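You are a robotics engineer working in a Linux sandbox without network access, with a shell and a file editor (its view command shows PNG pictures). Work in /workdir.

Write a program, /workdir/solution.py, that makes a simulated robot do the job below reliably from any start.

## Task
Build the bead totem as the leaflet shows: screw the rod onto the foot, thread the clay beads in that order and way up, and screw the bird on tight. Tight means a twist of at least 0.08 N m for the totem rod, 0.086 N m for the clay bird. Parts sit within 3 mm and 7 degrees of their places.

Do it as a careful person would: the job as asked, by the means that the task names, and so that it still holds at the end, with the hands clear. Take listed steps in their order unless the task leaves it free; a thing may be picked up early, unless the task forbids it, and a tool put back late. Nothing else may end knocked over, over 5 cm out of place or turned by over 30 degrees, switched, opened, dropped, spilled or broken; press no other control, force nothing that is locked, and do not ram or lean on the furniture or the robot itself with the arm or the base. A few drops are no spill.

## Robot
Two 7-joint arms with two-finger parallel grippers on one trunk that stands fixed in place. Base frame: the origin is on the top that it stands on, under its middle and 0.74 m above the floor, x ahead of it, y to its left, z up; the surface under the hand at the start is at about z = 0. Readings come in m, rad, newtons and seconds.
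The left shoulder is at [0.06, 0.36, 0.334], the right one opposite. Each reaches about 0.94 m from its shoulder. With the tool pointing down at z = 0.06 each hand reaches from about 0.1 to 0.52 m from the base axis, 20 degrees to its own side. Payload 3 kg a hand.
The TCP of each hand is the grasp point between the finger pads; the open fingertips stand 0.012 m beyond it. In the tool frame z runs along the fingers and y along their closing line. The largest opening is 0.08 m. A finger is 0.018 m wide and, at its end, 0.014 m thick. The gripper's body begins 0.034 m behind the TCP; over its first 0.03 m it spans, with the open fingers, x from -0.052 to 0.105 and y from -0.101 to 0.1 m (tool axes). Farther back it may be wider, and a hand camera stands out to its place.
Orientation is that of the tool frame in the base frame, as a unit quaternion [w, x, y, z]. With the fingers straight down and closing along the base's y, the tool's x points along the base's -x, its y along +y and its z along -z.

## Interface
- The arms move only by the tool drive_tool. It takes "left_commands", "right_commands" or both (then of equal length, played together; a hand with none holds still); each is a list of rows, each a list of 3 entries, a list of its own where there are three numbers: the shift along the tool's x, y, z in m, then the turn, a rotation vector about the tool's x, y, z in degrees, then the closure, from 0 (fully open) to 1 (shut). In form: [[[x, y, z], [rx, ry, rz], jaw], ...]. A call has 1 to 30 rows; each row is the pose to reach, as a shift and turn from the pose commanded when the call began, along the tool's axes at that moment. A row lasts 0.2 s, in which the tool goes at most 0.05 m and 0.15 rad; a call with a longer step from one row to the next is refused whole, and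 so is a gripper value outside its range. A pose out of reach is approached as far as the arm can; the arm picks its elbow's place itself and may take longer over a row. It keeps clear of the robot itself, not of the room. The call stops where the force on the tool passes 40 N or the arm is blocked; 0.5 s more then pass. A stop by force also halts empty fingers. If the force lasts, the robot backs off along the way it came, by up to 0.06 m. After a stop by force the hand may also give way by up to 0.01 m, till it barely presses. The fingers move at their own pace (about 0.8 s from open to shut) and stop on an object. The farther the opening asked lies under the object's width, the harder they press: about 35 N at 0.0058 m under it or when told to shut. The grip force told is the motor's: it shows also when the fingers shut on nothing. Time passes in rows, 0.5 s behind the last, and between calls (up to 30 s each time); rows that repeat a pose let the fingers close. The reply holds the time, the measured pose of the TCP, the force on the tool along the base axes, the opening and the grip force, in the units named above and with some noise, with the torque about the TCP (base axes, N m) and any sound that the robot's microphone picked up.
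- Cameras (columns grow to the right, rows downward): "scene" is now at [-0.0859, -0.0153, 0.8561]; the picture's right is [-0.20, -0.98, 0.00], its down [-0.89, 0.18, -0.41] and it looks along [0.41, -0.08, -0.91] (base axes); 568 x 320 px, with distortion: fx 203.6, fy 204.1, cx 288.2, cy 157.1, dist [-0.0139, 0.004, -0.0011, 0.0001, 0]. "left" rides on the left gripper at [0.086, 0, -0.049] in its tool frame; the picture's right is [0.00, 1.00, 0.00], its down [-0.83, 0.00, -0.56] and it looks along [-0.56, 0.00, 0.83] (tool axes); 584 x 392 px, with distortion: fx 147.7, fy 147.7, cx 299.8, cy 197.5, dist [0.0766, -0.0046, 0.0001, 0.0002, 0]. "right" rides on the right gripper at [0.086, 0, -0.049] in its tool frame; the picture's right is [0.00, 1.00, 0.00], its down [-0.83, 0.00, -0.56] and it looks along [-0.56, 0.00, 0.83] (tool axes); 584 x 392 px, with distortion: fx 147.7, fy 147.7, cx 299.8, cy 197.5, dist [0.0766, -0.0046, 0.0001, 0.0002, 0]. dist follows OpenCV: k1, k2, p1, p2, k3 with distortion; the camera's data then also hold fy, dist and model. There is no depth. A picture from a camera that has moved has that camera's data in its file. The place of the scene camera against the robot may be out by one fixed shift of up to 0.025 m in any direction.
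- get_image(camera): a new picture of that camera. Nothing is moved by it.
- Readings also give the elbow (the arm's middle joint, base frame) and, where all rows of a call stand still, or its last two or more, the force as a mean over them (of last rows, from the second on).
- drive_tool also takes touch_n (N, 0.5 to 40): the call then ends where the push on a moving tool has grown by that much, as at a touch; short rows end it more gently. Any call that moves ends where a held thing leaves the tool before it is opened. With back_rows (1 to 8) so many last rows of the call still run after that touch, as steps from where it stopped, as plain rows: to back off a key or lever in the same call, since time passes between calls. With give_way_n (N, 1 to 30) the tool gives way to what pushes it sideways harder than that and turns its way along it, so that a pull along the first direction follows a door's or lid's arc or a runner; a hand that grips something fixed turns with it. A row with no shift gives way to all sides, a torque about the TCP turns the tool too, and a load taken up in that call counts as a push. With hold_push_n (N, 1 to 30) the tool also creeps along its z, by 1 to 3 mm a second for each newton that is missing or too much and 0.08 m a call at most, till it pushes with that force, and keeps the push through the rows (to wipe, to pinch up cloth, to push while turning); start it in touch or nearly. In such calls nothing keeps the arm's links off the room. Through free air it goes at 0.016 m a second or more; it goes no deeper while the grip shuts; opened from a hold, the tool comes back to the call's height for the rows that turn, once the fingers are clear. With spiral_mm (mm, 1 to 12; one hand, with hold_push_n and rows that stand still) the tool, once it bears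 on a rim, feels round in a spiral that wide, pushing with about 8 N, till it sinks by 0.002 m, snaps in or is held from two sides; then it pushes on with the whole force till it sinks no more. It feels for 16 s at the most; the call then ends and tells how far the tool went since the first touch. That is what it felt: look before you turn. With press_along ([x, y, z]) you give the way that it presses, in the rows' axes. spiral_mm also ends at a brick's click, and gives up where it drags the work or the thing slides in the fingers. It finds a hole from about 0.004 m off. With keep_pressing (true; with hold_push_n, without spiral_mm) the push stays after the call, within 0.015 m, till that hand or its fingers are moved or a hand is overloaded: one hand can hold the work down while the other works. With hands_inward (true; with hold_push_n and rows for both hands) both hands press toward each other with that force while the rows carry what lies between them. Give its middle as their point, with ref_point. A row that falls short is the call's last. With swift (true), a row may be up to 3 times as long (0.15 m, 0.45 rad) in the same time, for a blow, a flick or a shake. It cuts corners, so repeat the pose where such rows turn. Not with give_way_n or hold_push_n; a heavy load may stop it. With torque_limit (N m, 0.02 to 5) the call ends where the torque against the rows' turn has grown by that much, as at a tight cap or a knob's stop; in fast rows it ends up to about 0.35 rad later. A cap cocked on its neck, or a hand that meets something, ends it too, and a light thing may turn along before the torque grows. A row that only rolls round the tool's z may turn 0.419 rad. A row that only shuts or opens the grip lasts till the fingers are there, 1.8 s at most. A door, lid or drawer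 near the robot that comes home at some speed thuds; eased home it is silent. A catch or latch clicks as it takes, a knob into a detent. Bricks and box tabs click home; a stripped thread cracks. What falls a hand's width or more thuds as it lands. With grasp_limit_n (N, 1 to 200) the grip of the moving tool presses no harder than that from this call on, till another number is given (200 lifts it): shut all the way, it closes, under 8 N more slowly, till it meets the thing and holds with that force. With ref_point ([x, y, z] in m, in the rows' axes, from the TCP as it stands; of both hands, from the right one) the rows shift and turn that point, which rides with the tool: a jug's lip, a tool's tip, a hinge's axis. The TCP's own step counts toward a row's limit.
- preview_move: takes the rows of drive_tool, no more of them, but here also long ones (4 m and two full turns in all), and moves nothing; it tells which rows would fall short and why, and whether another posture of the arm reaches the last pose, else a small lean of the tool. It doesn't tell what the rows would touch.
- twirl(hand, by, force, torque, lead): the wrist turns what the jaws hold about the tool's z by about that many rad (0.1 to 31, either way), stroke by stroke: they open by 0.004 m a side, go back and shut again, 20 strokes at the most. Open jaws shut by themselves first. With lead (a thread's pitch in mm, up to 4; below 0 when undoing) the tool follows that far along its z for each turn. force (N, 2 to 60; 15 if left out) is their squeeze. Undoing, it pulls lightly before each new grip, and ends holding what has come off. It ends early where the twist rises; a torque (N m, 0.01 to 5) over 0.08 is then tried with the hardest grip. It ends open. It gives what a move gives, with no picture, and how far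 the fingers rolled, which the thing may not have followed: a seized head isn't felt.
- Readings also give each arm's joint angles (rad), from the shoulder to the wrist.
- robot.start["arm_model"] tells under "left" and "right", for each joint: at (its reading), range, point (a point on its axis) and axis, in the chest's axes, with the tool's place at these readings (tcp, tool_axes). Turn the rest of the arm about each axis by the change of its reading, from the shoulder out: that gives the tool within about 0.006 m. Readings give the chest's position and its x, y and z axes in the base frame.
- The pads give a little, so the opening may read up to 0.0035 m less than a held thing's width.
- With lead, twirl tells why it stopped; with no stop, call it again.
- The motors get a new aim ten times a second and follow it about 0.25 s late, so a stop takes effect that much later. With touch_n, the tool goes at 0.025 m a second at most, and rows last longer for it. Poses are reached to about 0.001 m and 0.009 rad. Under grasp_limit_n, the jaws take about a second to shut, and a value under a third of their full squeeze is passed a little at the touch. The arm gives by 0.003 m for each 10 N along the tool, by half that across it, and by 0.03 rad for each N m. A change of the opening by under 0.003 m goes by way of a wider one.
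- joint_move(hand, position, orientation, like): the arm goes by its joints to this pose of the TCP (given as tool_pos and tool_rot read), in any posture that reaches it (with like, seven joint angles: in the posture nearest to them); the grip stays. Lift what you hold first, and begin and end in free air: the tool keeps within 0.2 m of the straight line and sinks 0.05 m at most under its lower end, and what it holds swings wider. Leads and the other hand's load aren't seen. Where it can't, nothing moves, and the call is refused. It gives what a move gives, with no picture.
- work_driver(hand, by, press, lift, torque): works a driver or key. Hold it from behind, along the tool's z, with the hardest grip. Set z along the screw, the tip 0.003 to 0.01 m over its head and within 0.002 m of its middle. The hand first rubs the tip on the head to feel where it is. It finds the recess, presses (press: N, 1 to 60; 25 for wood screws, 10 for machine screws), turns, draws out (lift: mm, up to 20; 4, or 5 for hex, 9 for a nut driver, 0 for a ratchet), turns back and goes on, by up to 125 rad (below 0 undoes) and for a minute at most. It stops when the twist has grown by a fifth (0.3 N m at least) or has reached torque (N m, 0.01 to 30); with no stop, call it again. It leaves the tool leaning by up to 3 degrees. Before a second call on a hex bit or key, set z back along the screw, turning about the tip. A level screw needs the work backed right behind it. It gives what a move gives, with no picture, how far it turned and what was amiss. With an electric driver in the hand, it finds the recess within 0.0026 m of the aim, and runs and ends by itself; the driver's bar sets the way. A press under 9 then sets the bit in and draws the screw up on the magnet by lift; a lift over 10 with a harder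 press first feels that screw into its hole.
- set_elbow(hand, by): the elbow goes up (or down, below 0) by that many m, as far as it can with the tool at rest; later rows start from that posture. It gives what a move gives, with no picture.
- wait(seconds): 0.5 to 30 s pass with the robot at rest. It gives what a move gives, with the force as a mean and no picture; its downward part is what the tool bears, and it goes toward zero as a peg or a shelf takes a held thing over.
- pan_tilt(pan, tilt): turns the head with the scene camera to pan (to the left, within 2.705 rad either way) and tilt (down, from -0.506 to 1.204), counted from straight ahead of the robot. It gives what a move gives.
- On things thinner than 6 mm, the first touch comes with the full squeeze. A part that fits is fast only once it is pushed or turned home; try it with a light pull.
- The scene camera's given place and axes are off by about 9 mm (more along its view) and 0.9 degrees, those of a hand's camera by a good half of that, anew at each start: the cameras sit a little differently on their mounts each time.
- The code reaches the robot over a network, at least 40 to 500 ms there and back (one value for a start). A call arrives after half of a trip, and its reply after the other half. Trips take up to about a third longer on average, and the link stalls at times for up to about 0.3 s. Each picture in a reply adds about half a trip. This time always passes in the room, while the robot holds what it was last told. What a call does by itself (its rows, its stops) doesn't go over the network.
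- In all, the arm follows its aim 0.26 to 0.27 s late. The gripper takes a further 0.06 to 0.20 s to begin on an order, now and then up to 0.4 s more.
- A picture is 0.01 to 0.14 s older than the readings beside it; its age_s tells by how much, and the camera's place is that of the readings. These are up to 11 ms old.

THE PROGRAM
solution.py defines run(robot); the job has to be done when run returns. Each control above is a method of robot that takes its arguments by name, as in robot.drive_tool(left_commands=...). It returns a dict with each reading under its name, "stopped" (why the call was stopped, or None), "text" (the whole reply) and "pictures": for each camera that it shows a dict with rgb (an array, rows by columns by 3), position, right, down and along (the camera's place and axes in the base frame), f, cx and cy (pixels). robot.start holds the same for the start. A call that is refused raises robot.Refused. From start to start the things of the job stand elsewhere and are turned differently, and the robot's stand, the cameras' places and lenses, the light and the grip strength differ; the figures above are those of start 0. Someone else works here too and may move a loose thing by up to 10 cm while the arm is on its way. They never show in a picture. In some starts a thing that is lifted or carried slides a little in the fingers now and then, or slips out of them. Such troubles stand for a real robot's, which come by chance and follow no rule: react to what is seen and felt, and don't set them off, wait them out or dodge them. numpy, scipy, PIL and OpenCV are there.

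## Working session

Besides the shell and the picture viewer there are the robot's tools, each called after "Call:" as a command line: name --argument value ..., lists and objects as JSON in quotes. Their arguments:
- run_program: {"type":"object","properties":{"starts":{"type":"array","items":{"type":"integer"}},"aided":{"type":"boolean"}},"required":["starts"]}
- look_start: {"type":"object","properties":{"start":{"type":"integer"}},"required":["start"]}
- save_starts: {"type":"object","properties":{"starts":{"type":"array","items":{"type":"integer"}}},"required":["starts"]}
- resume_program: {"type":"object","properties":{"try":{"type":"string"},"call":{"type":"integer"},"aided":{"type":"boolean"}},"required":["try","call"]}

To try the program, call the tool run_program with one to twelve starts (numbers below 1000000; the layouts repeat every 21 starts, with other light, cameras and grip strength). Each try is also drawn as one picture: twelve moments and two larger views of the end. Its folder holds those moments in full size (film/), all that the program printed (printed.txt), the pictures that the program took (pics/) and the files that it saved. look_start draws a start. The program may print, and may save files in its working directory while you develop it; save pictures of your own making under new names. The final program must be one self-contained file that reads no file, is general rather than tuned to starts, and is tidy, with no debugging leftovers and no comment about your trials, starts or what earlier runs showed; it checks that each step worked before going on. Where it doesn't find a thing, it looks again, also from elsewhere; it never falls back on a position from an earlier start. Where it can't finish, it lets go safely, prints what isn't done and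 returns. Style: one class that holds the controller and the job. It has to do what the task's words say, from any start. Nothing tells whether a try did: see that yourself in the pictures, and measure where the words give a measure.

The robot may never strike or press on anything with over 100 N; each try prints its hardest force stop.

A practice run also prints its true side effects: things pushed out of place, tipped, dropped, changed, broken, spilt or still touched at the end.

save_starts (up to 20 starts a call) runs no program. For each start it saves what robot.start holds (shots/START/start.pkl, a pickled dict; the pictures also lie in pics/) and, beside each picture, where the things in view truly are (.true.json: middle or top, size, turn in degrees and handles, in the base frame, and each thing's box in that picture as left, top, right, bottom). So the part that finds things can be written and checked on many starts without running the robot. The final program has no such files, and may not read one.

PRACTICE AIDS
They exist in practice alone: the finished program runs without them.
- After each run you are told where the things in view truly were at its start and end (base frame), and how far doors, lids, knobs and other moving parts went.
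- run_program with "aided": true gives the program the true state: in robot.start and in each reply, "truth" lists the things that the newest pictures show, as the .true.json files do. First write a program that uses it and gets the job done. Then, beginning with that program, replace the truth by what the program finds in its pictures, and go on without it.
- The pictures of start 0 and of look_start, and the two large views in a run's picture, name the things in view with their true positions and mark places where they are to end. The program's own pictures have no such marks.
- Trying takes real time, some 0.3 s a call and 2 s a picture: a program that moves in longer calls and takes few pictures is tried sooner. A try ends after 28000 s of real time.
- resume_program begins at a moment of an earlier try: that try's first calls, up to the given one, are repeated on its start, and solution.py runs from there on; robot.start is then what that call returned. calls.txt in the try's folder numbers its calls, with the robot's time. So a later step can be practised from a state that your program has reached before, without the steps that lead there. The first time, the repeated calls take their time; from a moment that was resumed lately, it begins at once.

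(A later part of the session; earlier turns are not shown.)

Call:
run_program --starts '[1012,1013,1014,1015,1016,1017,1018,1019,1020,1021,1022,1023]'

```text
start 1012: the program ran to its end; ended at 916 s after 509 calls; force stops 0; side effects: none; picture: runs/031_start1012/film.png
truly, at the start (base frame, m): clay drum bead middle [0.4, -0.424, 0.01], turned 81.0 degrees; clay ball bead middle [0.242, -0.32, 0.015], turned 179.0 degrees; clay flower bead middle [0.277, 0.057, 0.008], turned -115.0 degrees; clay bowl bead middle [0.271, 0.147, 0.011], turned -82.0 degrees; clay barrel bead middle [0.173, -0.263, 0.009], turned -7.0 degrees; clay block bead middle [0.323, -0.33, 0.01], turned -63.0 degrees; clay wheel bead middle [0.107, 0.134, 0.008], turned 44.0 degrees; clay cone bead middle [0.39, -0.27, 0.012], turned 33.0 degrees; totem rod middle [0.32, -0.44, 0.107], turned 180.0 degrees; clay bird middle [0.379, 0.057, 0.023], turned 168.0 degrees; leaflet middle [0.58, -0.126, 0.133], turned -92.0 degrees; totem foot middle [0.28, -0.15, 0.022], turned -90.0 degrees
truly, at the end (base frame, m): clay drum bead middle [0.279, -0.15, 0.058], turned 168.0 degrees; clay ball bead middle [0.28, -0.149, 0.083], turned 31.0 degrees; clay flower bead middle [0.279, -0.15, 0.106], turned -45.0 degrees; clay bowl bead middle [0.279, -0.15, 0.125], turned -124.0 degrees; clay barrel bead middle [0.28, -0.149, 0.144], turned -170.0 degrees; clay block bead middle [0.279, -0.15, 0.163], turned 135.0 degrees; clay wheel bead middle [0.28, -0.15, 0.181], turned -117.0 degrees; clay cone bead middle [0.28, -0.15, 0.201], turned -35.0 degrees; totem rod middle [0.279, -0.15, 0.128], turned -95.0 degrees; clay bird middle [0.279, -0.151, 0.236],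 turned 94.0 degrees
The totem is built.

start 1013: the program ran to its end; ended at 1129 s after 619 calls; force stops 0; side effects: none; picture: runs/031_start1013/film.png
truly, at the start (base frame, m): clay drum bead middle [0.301, -0.434, 0.01], turned -67.0 degrees; clay ball bead middle [0.22, 0.121, 0.015], turned -34.0 degrees; clay flower bead middle [0.343, -0.203, 0.008], turned 8.0 degrees; clay bowl bead middle [0.135, 0.125, 0.011], turned 11.0 degrees; clay barrel bead middle [0.208, -0.215, 0.009], turned -23.0 degrees; clay block bead middle [0.114, -0.04, 0.01], turned 125.0 degrees; clay wheel bead middle [0.328, 0.079, 0.008], turned 65.0 degrees; clay cone bead middle [0.396, -0.333, 0.012], turned 126.0 degrees; totem rod middle [0.32, -0.34, 0.107], turned 180.0 degrees; clay bird middle [0.339, 0.189, 0.023], turned 172.0 degrees; leaflet middle [0.552, -0.16, 0.133], turned -94.0 degrees; totem foot middle [0.28, -0.05, 0.022], turned -90.0 degrees
truly, at the end (base frame, m): clay drum bead middle [0.278, -0.051, 0.058], turned 120.0 degrees; clay ball bead middle [0.278, -0.05, 0.083], turned -101.0 degrees; clay flower bead middle [0.279, -0.05, 0.106], turned 85.0 degrees; clay bowl bead middle [0.279, -0.05, 0.125], turned -106.0 degrees; clay barrel bead middle [0.278, -0.05, 0.144], turned 51.0 degrees; clay block bead middle [0.279, -0.05, 0.163], turned -84.0 degrees; clay wheel bead middle [0.278, -0.049, 0.181], turned 119.0 degrees; clay cone bead middle [0.279, -0.05, 0.201], turned 122.0 degrees; totem rod middle [0.278, -0.05, 0.128], turned -85.0 degrees; clay bird middle [0.279, -0.051, 0.236], turned 116.0 degrees; leaflet middle [0.589, 0.57, 0.133], turned -90.0 degrees
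Setback: the drum slid in the fingers.
Setback: the flower slid in the fingers.
The totem is built.

start 1014: the program ran to its end; ended at 1252 s after 589 calls; force stops 0; side effects: none; picture: runs/031_start1014/film.png
truly, at the start (base frame, m): clay drum bead middle [0.286, 0.037, 0.01], turned 170.0 degrees; clay ball bead middle [0.09, -0.097, 0.015], turned 90.0 degrees; clay flower bead middle [0.115, -0.226, 0.008], turned -126.0 degrees; clay bowl bead middle [0.19, 0.102, 0.011], turned 160.0 degrees; clay barrel bead middle [0.213, 0.007, 0.009], turned -157.0 degrees; clay block bead middle [0.341, -0.108, 0.01], turned 13.0 degrees; clay wheel bead middle [0.352, 0.142, 0.008], turned 29.0 degrees; clay cone bead middle [0.249, -0.222, 0.012], turned 41.0 degrees; totem rod middle [0.27, -0.39, 0.107], turned 180.0 degrees; clay bird middle [0.103, 0.048, 0.023], turned -50.0 degrees; leaflet middle [0.533, -0.139, 0.133], turned -93.0 degrees; totem foot middle [0.23, -0.1, 0.022], turned -90.0 degrees
truly, at the end (base frame, m): clay drum bead middle [0.23, -0.101, 0.058], turned 15.0 degrees; clay ball bead middle [0.231, -0.101, 0.083], turned -7.0 degrees; clay flower bead middle [0.231, -0.1, 0.106], turned -52.0 degrees; clay bowl bead middle [0.23, -0.101, 0.125], turned -18.0 degrees; clay barrel bead middle [0.23, -0.1, 0.144], turned -56.0 degrees; clay block bead middle [0.23, -0.1, 0.163], turned 127.0 degrees; clay wheel bead middle [0.23, -0.101, 0.181], turned -19.0 degrees; clay cone bead middle [0.23, -0.101, 0.201], turned 56.0 degrees; totem rod middle [0.231, -0.101, 0.128], turned -86.0 degrees; clay bird middle [0.231, -0.1, 0.236], turned -127.0 degrees
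The totem is built.

start 1015: the program ran to its end; ended at 955 s after 565 calls; force stops 0; side effects: none; picture: runs/031_start1015/film.png
truly, at the start (base frame, m): clay drum bead middle [0.289, -0.482, 0.01], turned -109.0 degrees; clay ball bead middle [0.101, -0.064, 0.015], turned -149.0 degrees; clay flower bead middle [0.42, -0.075, 0.008], turned 31.0 degrees; clay bowl bead middle [0.385, 0.188, 0.011], turned 119.0 degrees; clay barrel bead middle [0.405, -0.261, 0.009], turned -97.0 degrees; clay block bead middle [0.341, -0.249, 0.01], turned 77.0 degrees; clay wheel bead middle [0.278, 0.169, 0.008], turned -99.0 degrees; clay cone bead middle [0.209, -0.238, 0.012], turned 130.0 degrees; totem rod middle [0.32, -0.39, 0.107], turned 180.0 degrees; clay bird middle [0.272, 0.028, 0.023], turned -117.0 degrees; leaflet middle [0.59, -0.139, 0.133], turned -90.0 degrees; totem foot middle [0.28, -0.1, 0.022], turned -90.0 degrees
truly, at the end (base frame, m): clay drum bead middle [0.279, -0.1, 0.058], turned 101.0 degrees; clay ball bead middle [0.28, -0.101, 0.083], turned 122.0 degrees; clay flower bead middle [0.279, -0.101, 0.106], turned 89.0 degrees; clay bowl bead middle [0.28, -0.101, 0.125], turned 101.0 degrees; clay barrel bead middle [0.28, -0.1, 0.144], turned -34.0 degrees; clay block bead middle [0.28, -0.1, 0.163], turned 122.0 degrees; clay wheel bead middle [0.279, -0.101, 0.181], turned -102.0 degrees; clay cone bead middle [0.279, -0.1, 0.201], turned 129.0 degrees; totem rod middle [0.28, -0.1, 0.128], turned -46.0 degrees; clay bird middle [0.28, -0.1, 0.236], turned -97.0 degrees
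Setback: the hand finds no way to the totem.
The totem is built.

start 1016: the program ran to its end; ended at 1427 s after 699 calls; force stops 0; side effects: none; picture: runs/031_start1016/film.png
truly, at the start (base frame, m): clay drum bead middle [0.318, -0.145, 0.01], turned 136.0 degrees; clay ball bead middle [0.112, 0.113, 0.015], turned 87.0 degrees; clay flower bead middle [0.079, -0.12, 0.008], turned -161.0 degrees; clay bowl bead middle [0.348, 0.338, 0.011], turned 11.0 degrees; clay barrel bead middle [0.347, -0.072, 0.009], turned -96.0 degrees; clay block bead middle [0.245, -0.065, 0.01], turned 166.0 degrees; clay wheel bead middle [0.441, 0.236, 0.008], turned -68.0 degrees; clay cone bead middle [0.447, -0.005, 0.012], turned -109.0 degrees; totem rod middle [0.32, -0.24, 0.107], turned 180.0 degrees; clay bird middle [0.372, 0.168, 0.023], turned -105.0 degrees; leaflet middle [0.603, 0.014, 0.133], turned -89.0 degrees; totem foot middle [0.28, 0.05, 0.022], turned -90.0 degrees
truly, at the end (base frame, m): clay drum bead middle [0.279, 0.051, 0.058], turned 162.0 degrees; clay ball bead middle [0.279, 0.05, 0.083], turned -88.0 degrees; clay flower bead middle [0.279, 0.051, 0.106], turned -52.0 degrees; clay bowl bead middle [0.279, 0.05, 0.125], turned -85.0 degrees; clay block bead middle [0.279, 0.051, 0.163], turned -7.0 degrees; clay wheel bead middle [0.279, 0.05, 0.181], turned -32.0 degrees; clay cone bead middle [0.279, 0.051, 0.201], turned -111.0 degrees; totem rod middle [0.279, 0.05, 0.128], turned -117.0 degrees; clay bird middle [0.28, 0.051, 0.236], turned -126.0 degrees; leaflet middle [0.589, 0.67, 0.133], turned -90.0 degrees
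Setback: the flower slid in the fingers.
Setback: the flower slid in the fingers.
Setback: the hole of the bird was not found.
The totem is built.

start 1017: the program ran to its end; ended at 1235 s after 578 calls; force stops 0; side effects: none; picture: runs/031_start1017/film.png
truly, at the start (base frame, m): clay drum bead middle [0.347, -0.222, 0.01], turned 174.0 degrees; clay ball bead middle [0.287, 0.052, 0.015], turned -28.0 degrees; clay flower bead middle [0.167, 0.054, 0.008], turned -94.0 degrees; clay bowl bead middle [0.318, 0.155, 0.011], turned -91.0 degrees; clay barrel bead middle [0.351, 0.006, 0.009], turned 94.0 degrees; clay block bead middle [0.253, -0.251, 0.01], turned 98.0 degrees; clay wheel bead middle [0.142, -0.122, 0.008], turned 54.0 degrees; clay cone bead middle [0.396, -0.323, 0.012], turned 6.0 degrees; totem rod middle [0.32, -0.39, 0.107], turned 180.0 degrees; clay bird middle [0.424, -0.152, 0.023], turned -79.0 degrees; leaflet middle [0.579, -0.03, 0.133], turned -84.0 degrees; totem foot middle [0.28, -0.1, 0.022], turned -90.0 degrees
truly, at the end (base frame, m): clay drum bead middle [0.279, -0.101, 0.058], turned -150.0 degrees; clay ball bead middle [0.279, -0.1, 0.083], turned -54.0 degrees; clay flower bead middle [0.279, -0.1, 0.106], turned 176.0 degrees; clay bowl bead middle [0.278, -0.1, 0.125], turned -106.0 degrees; clay barrel bead middle [0.279, -0.1, 0.144], turned -128.0 degrees; clay block bead middle [0.279, -0.101, 0.163], turned -139.0 degrees; clay wheel bead middle [0.279, -0.1, 0.181], turned -61.0 degrees; clay cone bead middle [0.279, -0.1, 0.201], turned 3.0 degrees; totem rod middle [0.279, -0.1, 0.128], turned -106.0 degrees; clay bird middle [0.279, -0.099, 0.236], turned -122.0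 degrees
The totem is built.

start 1018: the program ran to its end; ended at 1266 s after 690 calls; force stops 0; side effects: none; picture: runs/031_start1018/film.png
truly, at the start (base frame, m): clay drum bead middle [0.2, -0.266, 0.01], turned -24.0 degrees; clay ball bead middle [0.436, -0.063, 0.015], turned -52.0 degrees; clay flower bead middle [0.187, -0.179, 0.008], turned 80.0 degrees; clay bowl bead middle [0.377, 0.064, 0.011], turned 164.0 degrees; clay barrel bead middle [0.188, 0.201, 0.009], turned 128.0 degrees; clay block bead middle [0.253, -0.195, 0.01], turned 107.0 degrees; clay wheel bead middle [0.137, 0.127, 0.008], turned -172.0 degrees; clay cone bead middle [0.378, -0.166, 0.012], turned 106.0 degrees; totem rod middle [0.32, -0.34, 0.107], turned 180.0 degrees; clay bird middle [0.084, 0.024, 0.023], turned 93.0 degrees; leaflet middle [0.597, -0.044, 0.133], turned -90.0 degrees; totem foot middle [0.28, -0.05, 0.022], turned -90.0 degrees
truly, at the end (base frame, m): clay drum bead middle [0.279, -0.05, 0.058], turned -6.0 degrees; clay ball bead middle [0.28, -0.05, 0.083], turned -16.0 degrees; clay flower bead middle [0.279, -0.05, 0.106], turned -141.0 degrees; clay bowl bead middle [0.28, -0.05, 0.125], turned -130.0 degrees; clay barrel bead middle [0.28, -0.05, 0.144], turned 95.0 degrees; clay block bead middle [0.28, -0.05, 0.163], turned 174.0 degrees; clay wheel bead middle [0.28, -0.05, 0.181], turned 51.0 degrees; clay cone bead middle [0.28, -0.05, 0.201], turned 99.0 degrees; totem rod middle [0.28, -0.05, 0.128], turned -84.0 degrees; clay bird middle [0.28, -0.049, 0.236], turned -69.0 degrees; leaflet middle [0.589, 0.57, 0.133], turned -90.0 degrees
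Setback: the bowl slid in the fingers.
Setback: the block slid in the fingers.
Setback: the bird did not come up with the hand.
The totem is built.

start 1019: the program ran to its end; ended at 1101 s after 521 calls; force stops 0; side effects: none; picture: runs/031_start1019/film.png
truly, at the start (base frame, m): clay drum bead middle [0.468, -0.305, 0.01], turned -11.0 degrees; clay ball bead middle [0.356, -0.067, 0.015], turned -90.0 degrees; clay flower bead middle [0.404, 0.216, 0.008], turned 81.0 degrees; clay bowl bead middle [0.38, 0.322, 0.011], turned 68.0 degrees; clay barrel bead middle [0.236, -0.161, 0.009], turned 170.0 degrees; clay block bead middle [0.451, -0.103, 0.01], turned 95.0 degrees; clay wheel bead middle [0.103, 0.075, 0.008], turned 106.0 degrees; clay cone bead middle [0.363, -0.334, 0.012], turned -36.0 degrees; totem rod middle [0.32, -0.24, 0.107], turned 180.0 degrees; clay bird middle [0.141, 0.154, 0.023], turned -171.0 degrees; leaflet middle [0.601, -0.017, 0.133], turned -90.0 degrees; totem foot middle [0.28, 0.05, 0.022], turned -90.0 degrees
truly, at the end (base frame, m): clay drum bead middle [0.279, 0.05, 0.058], turned -11.0 degrees; clay ball bead middle [0.28, 0.05, 0.083], turned -157.0 degrees; clay flower bead middle [0.28, 0.05, 0.106], turned 0.0 degrees; clay bowl bead middle [0.28, 0.051, 0.125], turned -35.0 degrees; clay barrel bead middle [0.28, 0.051, 0.144], turned -170.0 degrees; clay block bead middle [0.28, 0.051, 0.163], turned -1.0 degrees; clay wheel bead middle [0.28, 0.051, 0.181], turned -125.0 degrees; clay cone bead middle [0.28, 0.051, 0.201], turned -14.0 degrees; totem rod middle [0.28, 0.05, 0.128], turned -140.0 degrees; clay bird middle [0.28, 0.049, 0.236], turned 116.0 degrees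; leaflet middle [0.589, 0.67, 0.133], turned -90.0 degrees
The totem is built.

start 1020: the program ran to its end; ended at 1105 s after 611 calls; force stops 0; side effects: none; picture: runs/031_start1020/film.png
truly, at the start (base frame, m): clay drum bead middle [0.369, -0.398, 0.01], turned -6.0 degrees; clay ball bead middle [0.338, -0.067, 0.015], turned -96.0 degrees; clay flower bead middle [0.061, -0.196, 0.008], turned 27.0 degrees; clay bowl bead middle [0.127, 0.117, 0.011], turned 159.0 degrees; clay barrel bead middle [0.301, 0.075, 0.009], turned -109.0 degrees; clay block bead middle [0.156, -0.228, 0.01], turned 71.0 degrees; clay wheel bead middle [0.295, 0.211, 0.008], turned 130.0 degrees; clay cone bead middle [0.303, -0.261, 0.012], turned 11.0 degrees; totem rod middle [0.27, -0.39, 0.107], turned 180.0 degrees; clay bird middle [0.162, 0.023, 0.023], turned -6.0 degrees; leaflet middle [0.532, -0.031, 0.133], turned -96.0 degrees
truly, at the end (base frame, m): clay drum bead middle [0.23, -0.101, 0.058], turned 78.0 degrees; clay ball bead middle [0.231, -0.101, 0.083], turned 100.0 degrees; clay flower bead middle [0.23, -0.101, 0.106], turned -136.0 degrees; clay bowl bead middle [0.23, -0.1, 0.125], turned -35.0 degrees; clay barrel bead middle [0.23, -0.1, 0.144], turned -36.0 degrees; clay block bead middle [0.23, -0.101, 0.163], turned 178.0 degrees; clay wheel bead middle [0.23, -0.1, 0.181], turned -80.0 degrees; clay cone bead middle [0.231, -0.101, 0.201], turned -12.0 degrees; totem rod middle [0.23, -0.1, 0.128], turned -95.0 degrees; clay bird middle [0.23, -0.101, 0.236], turned 70.0 degrees
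Setback: the block slid in the fingers.
The totem is built.

start 1021: the program ran to its end; ended at 899 s after 516 calls; force stops 0; side effects: none; picture: runs/031_start1021/film.png
truly, at the start (base frame, m): clay drum bead middle [0.254, -0.274, 0.01], turned 62.0 degrees; clay ball bead middle [0.129, 0.129, 0.015], turned -37.0 degrees; clay flower bead middle [0.373, -0.264, 0.008], turned -94.0 degrees; clay bowl bead middle [0.339, 0.128, 0.011], turned 110.0 degrees; clay barrel bead middle [0.195, 0.099, 0.009], turned -99.0 degrees; clay block bead middle [0.417, 0.025, 0.01], turned -9.0 degrees; clay wheel bead middle [0.192, 0.247, 0.008], turned 146.0 degrees; clay cone bead middle [0.424, -0.386, 0.012], turned -121.0 degrees; totem rod middle [0.32, -0.34, 0.107], turned 180.0 degrees; clay bird middle [0.44, 0.171, 0.023], turned 110.0 degrees; leaflet middle [0.595, -0.065, 0.133], turned -90.0 degrees
truly, at the end (base frame, m): clay drum bead middle [0.279, -0.05, 0.058], turned -169.0 degrees; clay ball bead middle [0.28, -0.05, 0.083], turned -148.0 degrees; clay flower bead middle [0.279, -0.05, 0.106], turned -45.0 degrees; clay bowl bead middle [0.28, -0.05, 0.125], turned 117.0 degrees; clay barrel bead middle [0.279, -0.05, 0.144], turned -170.0 degrees; clay block bead middle [0.279, -0.05, 0.163], turned -46.0 degrees; clay wheel bead middle [0.28, -0.05, 0.181], turned 101.0 degrees; clay cone bead middle [0.28, -0.05, 0.201], turned -32.0 degrees; totem rod middle [0.279, -0.05, 0.128], turned -84.0 degrees; clay bird middle [0.279, -0.051, 0.236], turned 83.0 degrees; leaflet middle [0.589, 0.57, 0.133], turned -90.0 degrees
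The totem is built.

start 1022: the program ran to its end; ended at 1054 s after 540 calls; force stops 0; side effects: none; picture: runs/031_start1022/film.png
truly, at the start (base frame, m): clay drum bead middle [0.346, -0.188, 0.01], turned -61.0 degrees; clay ball bead middle [0.338, 0.139, 0.015], turned -115.0 degrees; clay flower bead middle [0.141, -0.121, 0.008], turned 137.0 degrees; clay bowl bead middle [0.245, 0.135, 0.011], turned 147.0 degrees; clay barrel bead middle [0.401, -0.002, 0.009], turned -75.0 degrees; clay block bead middle [0.42, -0.107, 0.01], turned 148.0 degrees; clay wheel bead middle [0.145, 0.025, 0.008], turned -106.0 degrees; clay cone bead middle [0.062, -0.145, 0.012], turned 167.0 degrees; totem rod middle [0.32, -0.34, 0.107], turned 180.0 degrees; clay bird middle [0.448, 0.195, 0.023], turned -126.0 degrees; leaflet middle [0.58, -0.105, 0.133], turned -93.0 degrees; totem foot middle [0.28, -0.05, 0.022], turned -90.0 degrees
truly, at the end (base frame, m): clay drum bead middle [0.279, -0.05, 0.058], turned -35.0 degrees; clay ball bead middle [0.279, -0.05, 0.083], turned 177.0 degrees; clay flower bead middle [0.279, -0.05, 0.106], turned -1.0 degrees; clay bowl bead middle [0.279, -0.05, 0.125], turned 100.0 degrees; clay barrel bead middle [0.279, -0.05, 0.144], turned 10.0 degrees; clay block bead middle [0.279, -0.05, 0.163], turned -90.0 degrees; clay wheel bead middle [0.279, -0.05, 0.181], turned 167.0 degrees; clay cone bead middle [0.279, -0.05, 0.201], turned 10.0 degrees; totem rod middle [0.279, -0.05, 0.128], turned -84.0 degrees; clay bird middle [0.279, -0.049, 0.236], turned -97.0 degrees; leaflet middle [0.589, 0.57, 0.133], turned -90.0 degrees
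The totem is built.

start 1023: the program ran to its end; ended at 1142 s after 611 calls; force stops 0; side effects: none; picture: runs/031_start1023/film.png
truly, at the start (base frame, m): clay drum bead middle [0.46, -0.455, 0.01], turned 28.0 degrees; clay ball bead middle [0.401, 0.026, 0.015], turned -58.0 degrees; clay flower bead middle [0.366, -0.488, 0.008], turned 25.0 degrees; clay bowl bead middle [0.283, 0.046, 0.011], turned 20.0 degrees; clay barrel bead middle [0.189, 0.07, 0.009], turned -17.0 degrees; clay block bead middle [0.268, -0.291, 0.01], turned -50.0 degrees; clay wheel bead middle [0.067, -0.081, 0.008], turned 108.0 degrees; clay cone bead middle [0.159, -0.234, 0.012], turned -53.0 degrees; totem rod middle [0.32, -0.39, 0.107], turned 180.0 degrees; clay bird middle [0.365, 0.137, 0.023], turned -160.0 degrees; leaflet middle [0.562, -0.035, 0.133], turned -89.0 degrees; totem foot middle [0.28, -0.1, 0.022], turned -90.0 degrees
truly, at the end (base frame, m): clay drum bead middle [0.28, -0.099, 0.058], turned 56.0 degrees; clay ball bead middle [0.279, -0.099, 0.083], turned 10.0 degrees; clay flower bead middle [0.28, -0.099, 0.106], turned 180.0 degrees; clay bowl bead middle [0.279, -0.099, 0.125], turned 32.0 degrees; clay barrel bead middle [0.28, -0.1, 0.144], turned -56.0 degrees; clay block bead middle [0.279, -0.099, 0.163], turned 45.0 degrees; clay wheel bead middle [0.279, -0.1, 0.181], turned -165.0 degrees; clay cone bead middle [0.279, -0.1, 0.201], turned -75.0 degrees; totem rod middle [0.279, -0.099, 0.128], turned -13.0 degrees; clay bird middle [0.279, -0.1, 0.236], turned 92.0 degrees
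Setback: the hand finds no way to the totem.
Setback: the cone did not come up with the hand.
The totem is built.
```

```bash
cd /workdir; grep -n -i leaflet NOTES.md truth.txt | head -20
```

```text
truth.txt:12:    leaflet [0.592, -0.079, 0.133] [0.42, 0.193, 0.265] -89.0 0 
truth.txt:24:    leaflet [0.599, -0.203, 0.133] [0.42, 0.193, 0.265] -88.0 0 
truth.txt:37:    leaflet [0.605, -0.07, 0.133] [0.42, 0.193, 0.265] -90.0 0 
truth.txt:52:    leaflet [0.595, -0.029, 0.133] [0.42, 0.193, 0.265] -87.0 0 
truth.txt:65:    leaflet [0.58, -0.126, 0.133] [0.42, 0.193, 0.265] -92.0 0 
truth.txt:78:    leaflet [0.552, -0.16, 0.133] [0.42, 0.193, 0.265] -94.0 0 
truth.txt:91:    leaflet [0.533, -0.139, 0.133] [0.42, 0.193, 0.265] -93.0 0 
truth.txt:103:    leaflet [0.59, -0.139, 0.133] [0.42, 0.193, 0.265] -90.0 0 
truth.txt:116:    leaflet [0.603, 0.014, 0.133] [0.42, 0.193, 0.265] -89.0 0 
truth.txt:128:    leaflet [0.579, -0.03, 0.133] [0.42, 0.193, 0.265] -84.0 0 
truth.txt:141:    leaflet [0.597, -0.044, 0.133] [0.42, 0.193, 0.265] -90.0 0 
truth.txt:154:    leaflet [0.601, -0.017, 0.133] [0.42, 0.193, 0.265] -90.0 0 
truth.txt:167:    leaflet [0.532, -0.031, 0.133] [0.42, 0.193, 0.265] -96.0 0 
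```

View /workdir/runs/031_start1016/film.png

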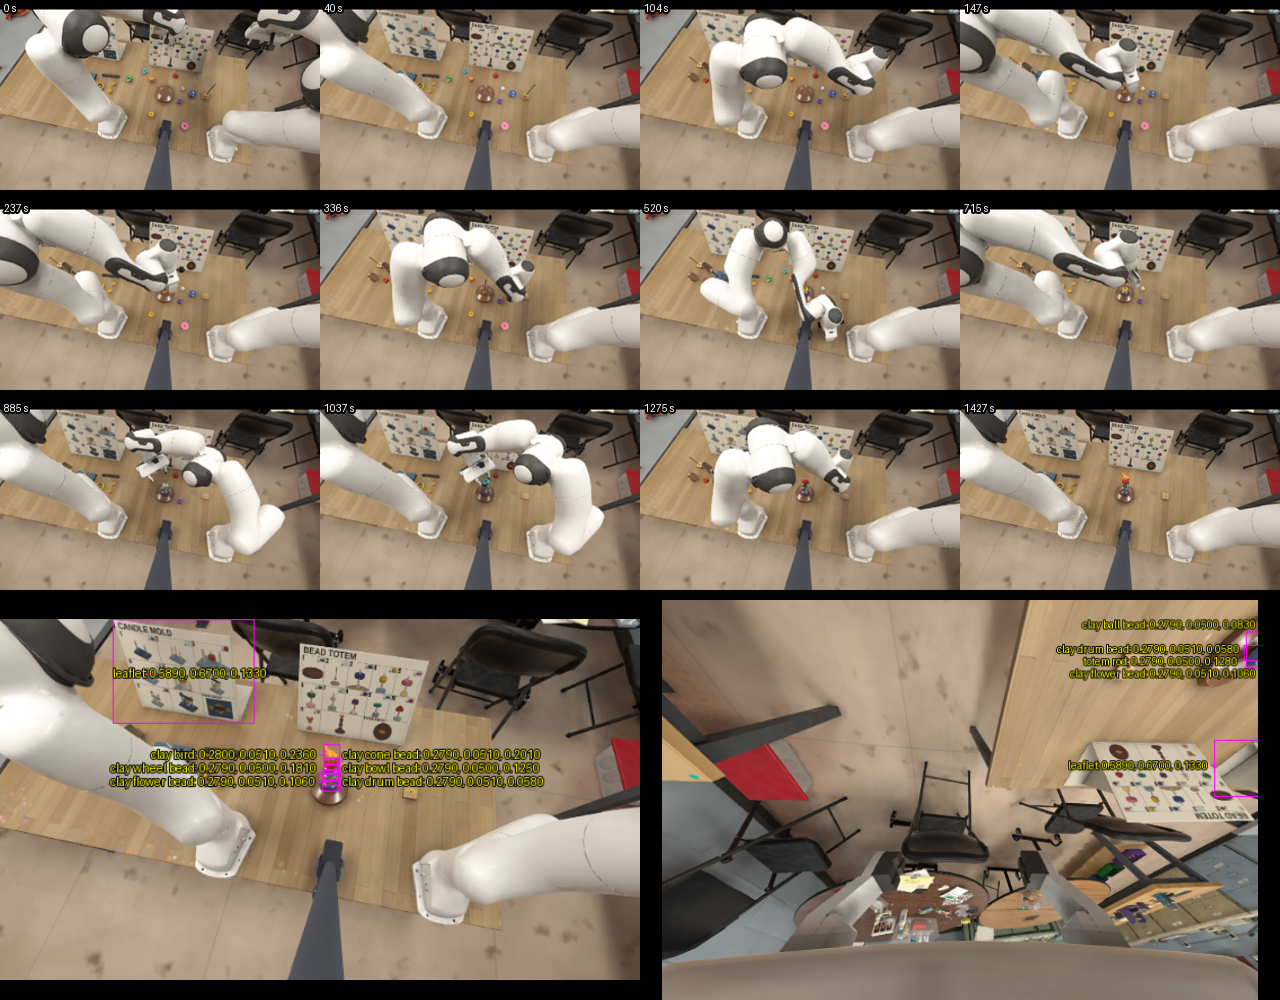

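```bash
cd /workdir; ls runs/031_start1016/pics | grep png | tail -12; tail -12 runs/031_start1016/calls.txt | cut -c1-150; cat runs/031_start1016/printed.txt; for s in runs/030_* runs/031_*; do echo $s $(md5sum < $s/solution.py | cut -c1-8) $(grep -c 'slid in' $s/printed.txt) "|" $(grep -v 'slid in' $s/printed.txt | tr '\n' ' '); done; sed -n 1,30p dev/mont.py
```

```text
623_left.png
626_left.png
658_left.png
671_left.png
674_left.png
677_left.png
685_left.png
689_left.png
694_left.png
699_left.png
702_left.png
755_left.png
688 1404.0 s drive_tool
689 1405.5 s drive_tool
690 1410.4 s drive_tool
691 1412.4 s drive_tool
692 1414.3 s drive_tool
693 1415.7 s wait
694 1416.2 s get_image
695 1419.6 s joint_move
696 1422.7 s joint_move
697 1423.8 s joint_move
698 1425.8 s joint_move
699 1426.9 s joint_move
Setback: the flower slid in the fingers.
Setback: the flower slid in the fingers.
Setback: the hole of the bird was not found.
The totem is built.
runs/030_start1000 31777b4b 1 | The totem is built.
runs/030_start1001 31777b4b 0 | The totem is built.
runs/030_start1002 31777b4b 6 | Setback: stopped (right hand): the held thing left the tool; the commanded pose is now the measured one. Setback: the bowl slipped out of the fingers. The totem is built.
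runs/030_start1003 31777b4b 1 | Setback: stopped (left hand): the held thing left the tool; the commanded pose is now the measured one. Setback: the drum did not come up with the hand. Setback: the hole of the bird was not found. The totem is built.
runs/030_start1004 31777b4b 0 | Setback: the rod slipped out of the fingers. The totem is built.
runs/030_start1005 31777b4b 1 | The totem is built.
runs/030_start1006 31777b4b 0 | Setback: the drum did not come up with the hand. Setback: the block did not come up with the hand. Setback: the cone did not come up with the hand. The totem is built.
runs/030_start1007 31777b4b 0 | The totem is built.
runs/030_start1008 31777b4b 2 | The totem is built.
runs/030_start1009 31777b4b 0 | The totem is built.
runs/030_start1010 31777b4b 0 | The totem is built.
runs/030_start1011 31777b4b 0 | The totem is built.
runs/031_start1012 31777b4b 0 | The totem is built.
runs/031_start1013 31777b4b 2 | The totem is built.
runs/031_start1014 31777b4b 0 | The totem is built.
runs/031_start1015 31777b4b 0 | Setback: the hand finds no way to the totem. The totem is built.
runs/031_start1016 31777b4b 2 | Setback: the hole of the bird was not found. The totem is built.
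runs/031_start1017 31777b4b 0 | The totem is built.
runs/031_start1018 31777b4b 2 | Setback: the bird did not come up with the hand. The totem is built.
runs/031_start1019 31777b4b 0 | The totem is built.
runs/031_start1020 31777b4b 1 | The totem is built.
runs/031_start1021 31777b4b 0 | The totem is built.
runs/031_start1022 31777b4b 0 | The totem is built.
runs/031_start1023 31777b4b 0 | Setback: the hand finds no way to the totem. Setback: the cone did not come up with the hand. The totem is built.
"""mont.py out cols scale [crop x0,y0,x1,y1|-] files..."""
import sys,pickle,numpy as np,cv2,os
out,cols,sc,crop=sys.argv[1],int(sys.argv[2]),float(sys.argv[3]),sys.argv[4]
ims=[]
for f in sys.argv[5:]:
    im=pickle.load(open(f,'rb'))['pic']['rgb'][:,:,::-1] if f.endswith('pkl') else cv2.imread(f)
    if crop.strip('r') not in ('-',''):
        x0,y0,x1,y1=map(int,crop.strip('r').split(',')); im=im[y0:y1,x0:x1]
    if crop.startswith('r'): im=im[::-1,::-1]
    im=cv2.resize(np.ascontiguousarray(im),None,fx=sc,fy=sc,interpolation=cv2.INTER_CUBIC if sc>=1 else cv2.INTER_AREA)
    cv2.putText(im,os.path.basename(f)[:-4],(2,12),0,0.45,(0,0,0),3);cv2.putText(im,os.path.basename(f)[:-4],(2,12),0,0.45,(0,255,255),1)
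    ims.append(im)
H=max(i.shape[0] for i in ims);W=max(i.shape[1] for i in ims)
M=np.zeros((H*((len(ims)+cols-1)//cols),W*cols,3),np.uint8)
for k,i in enumerate(ims): M[k//cols*H:k//cols*H+i.shape[0],k%cols*W:k%cols*W+i.shape[1]]=i
cv2.imwrite(out,M)
```

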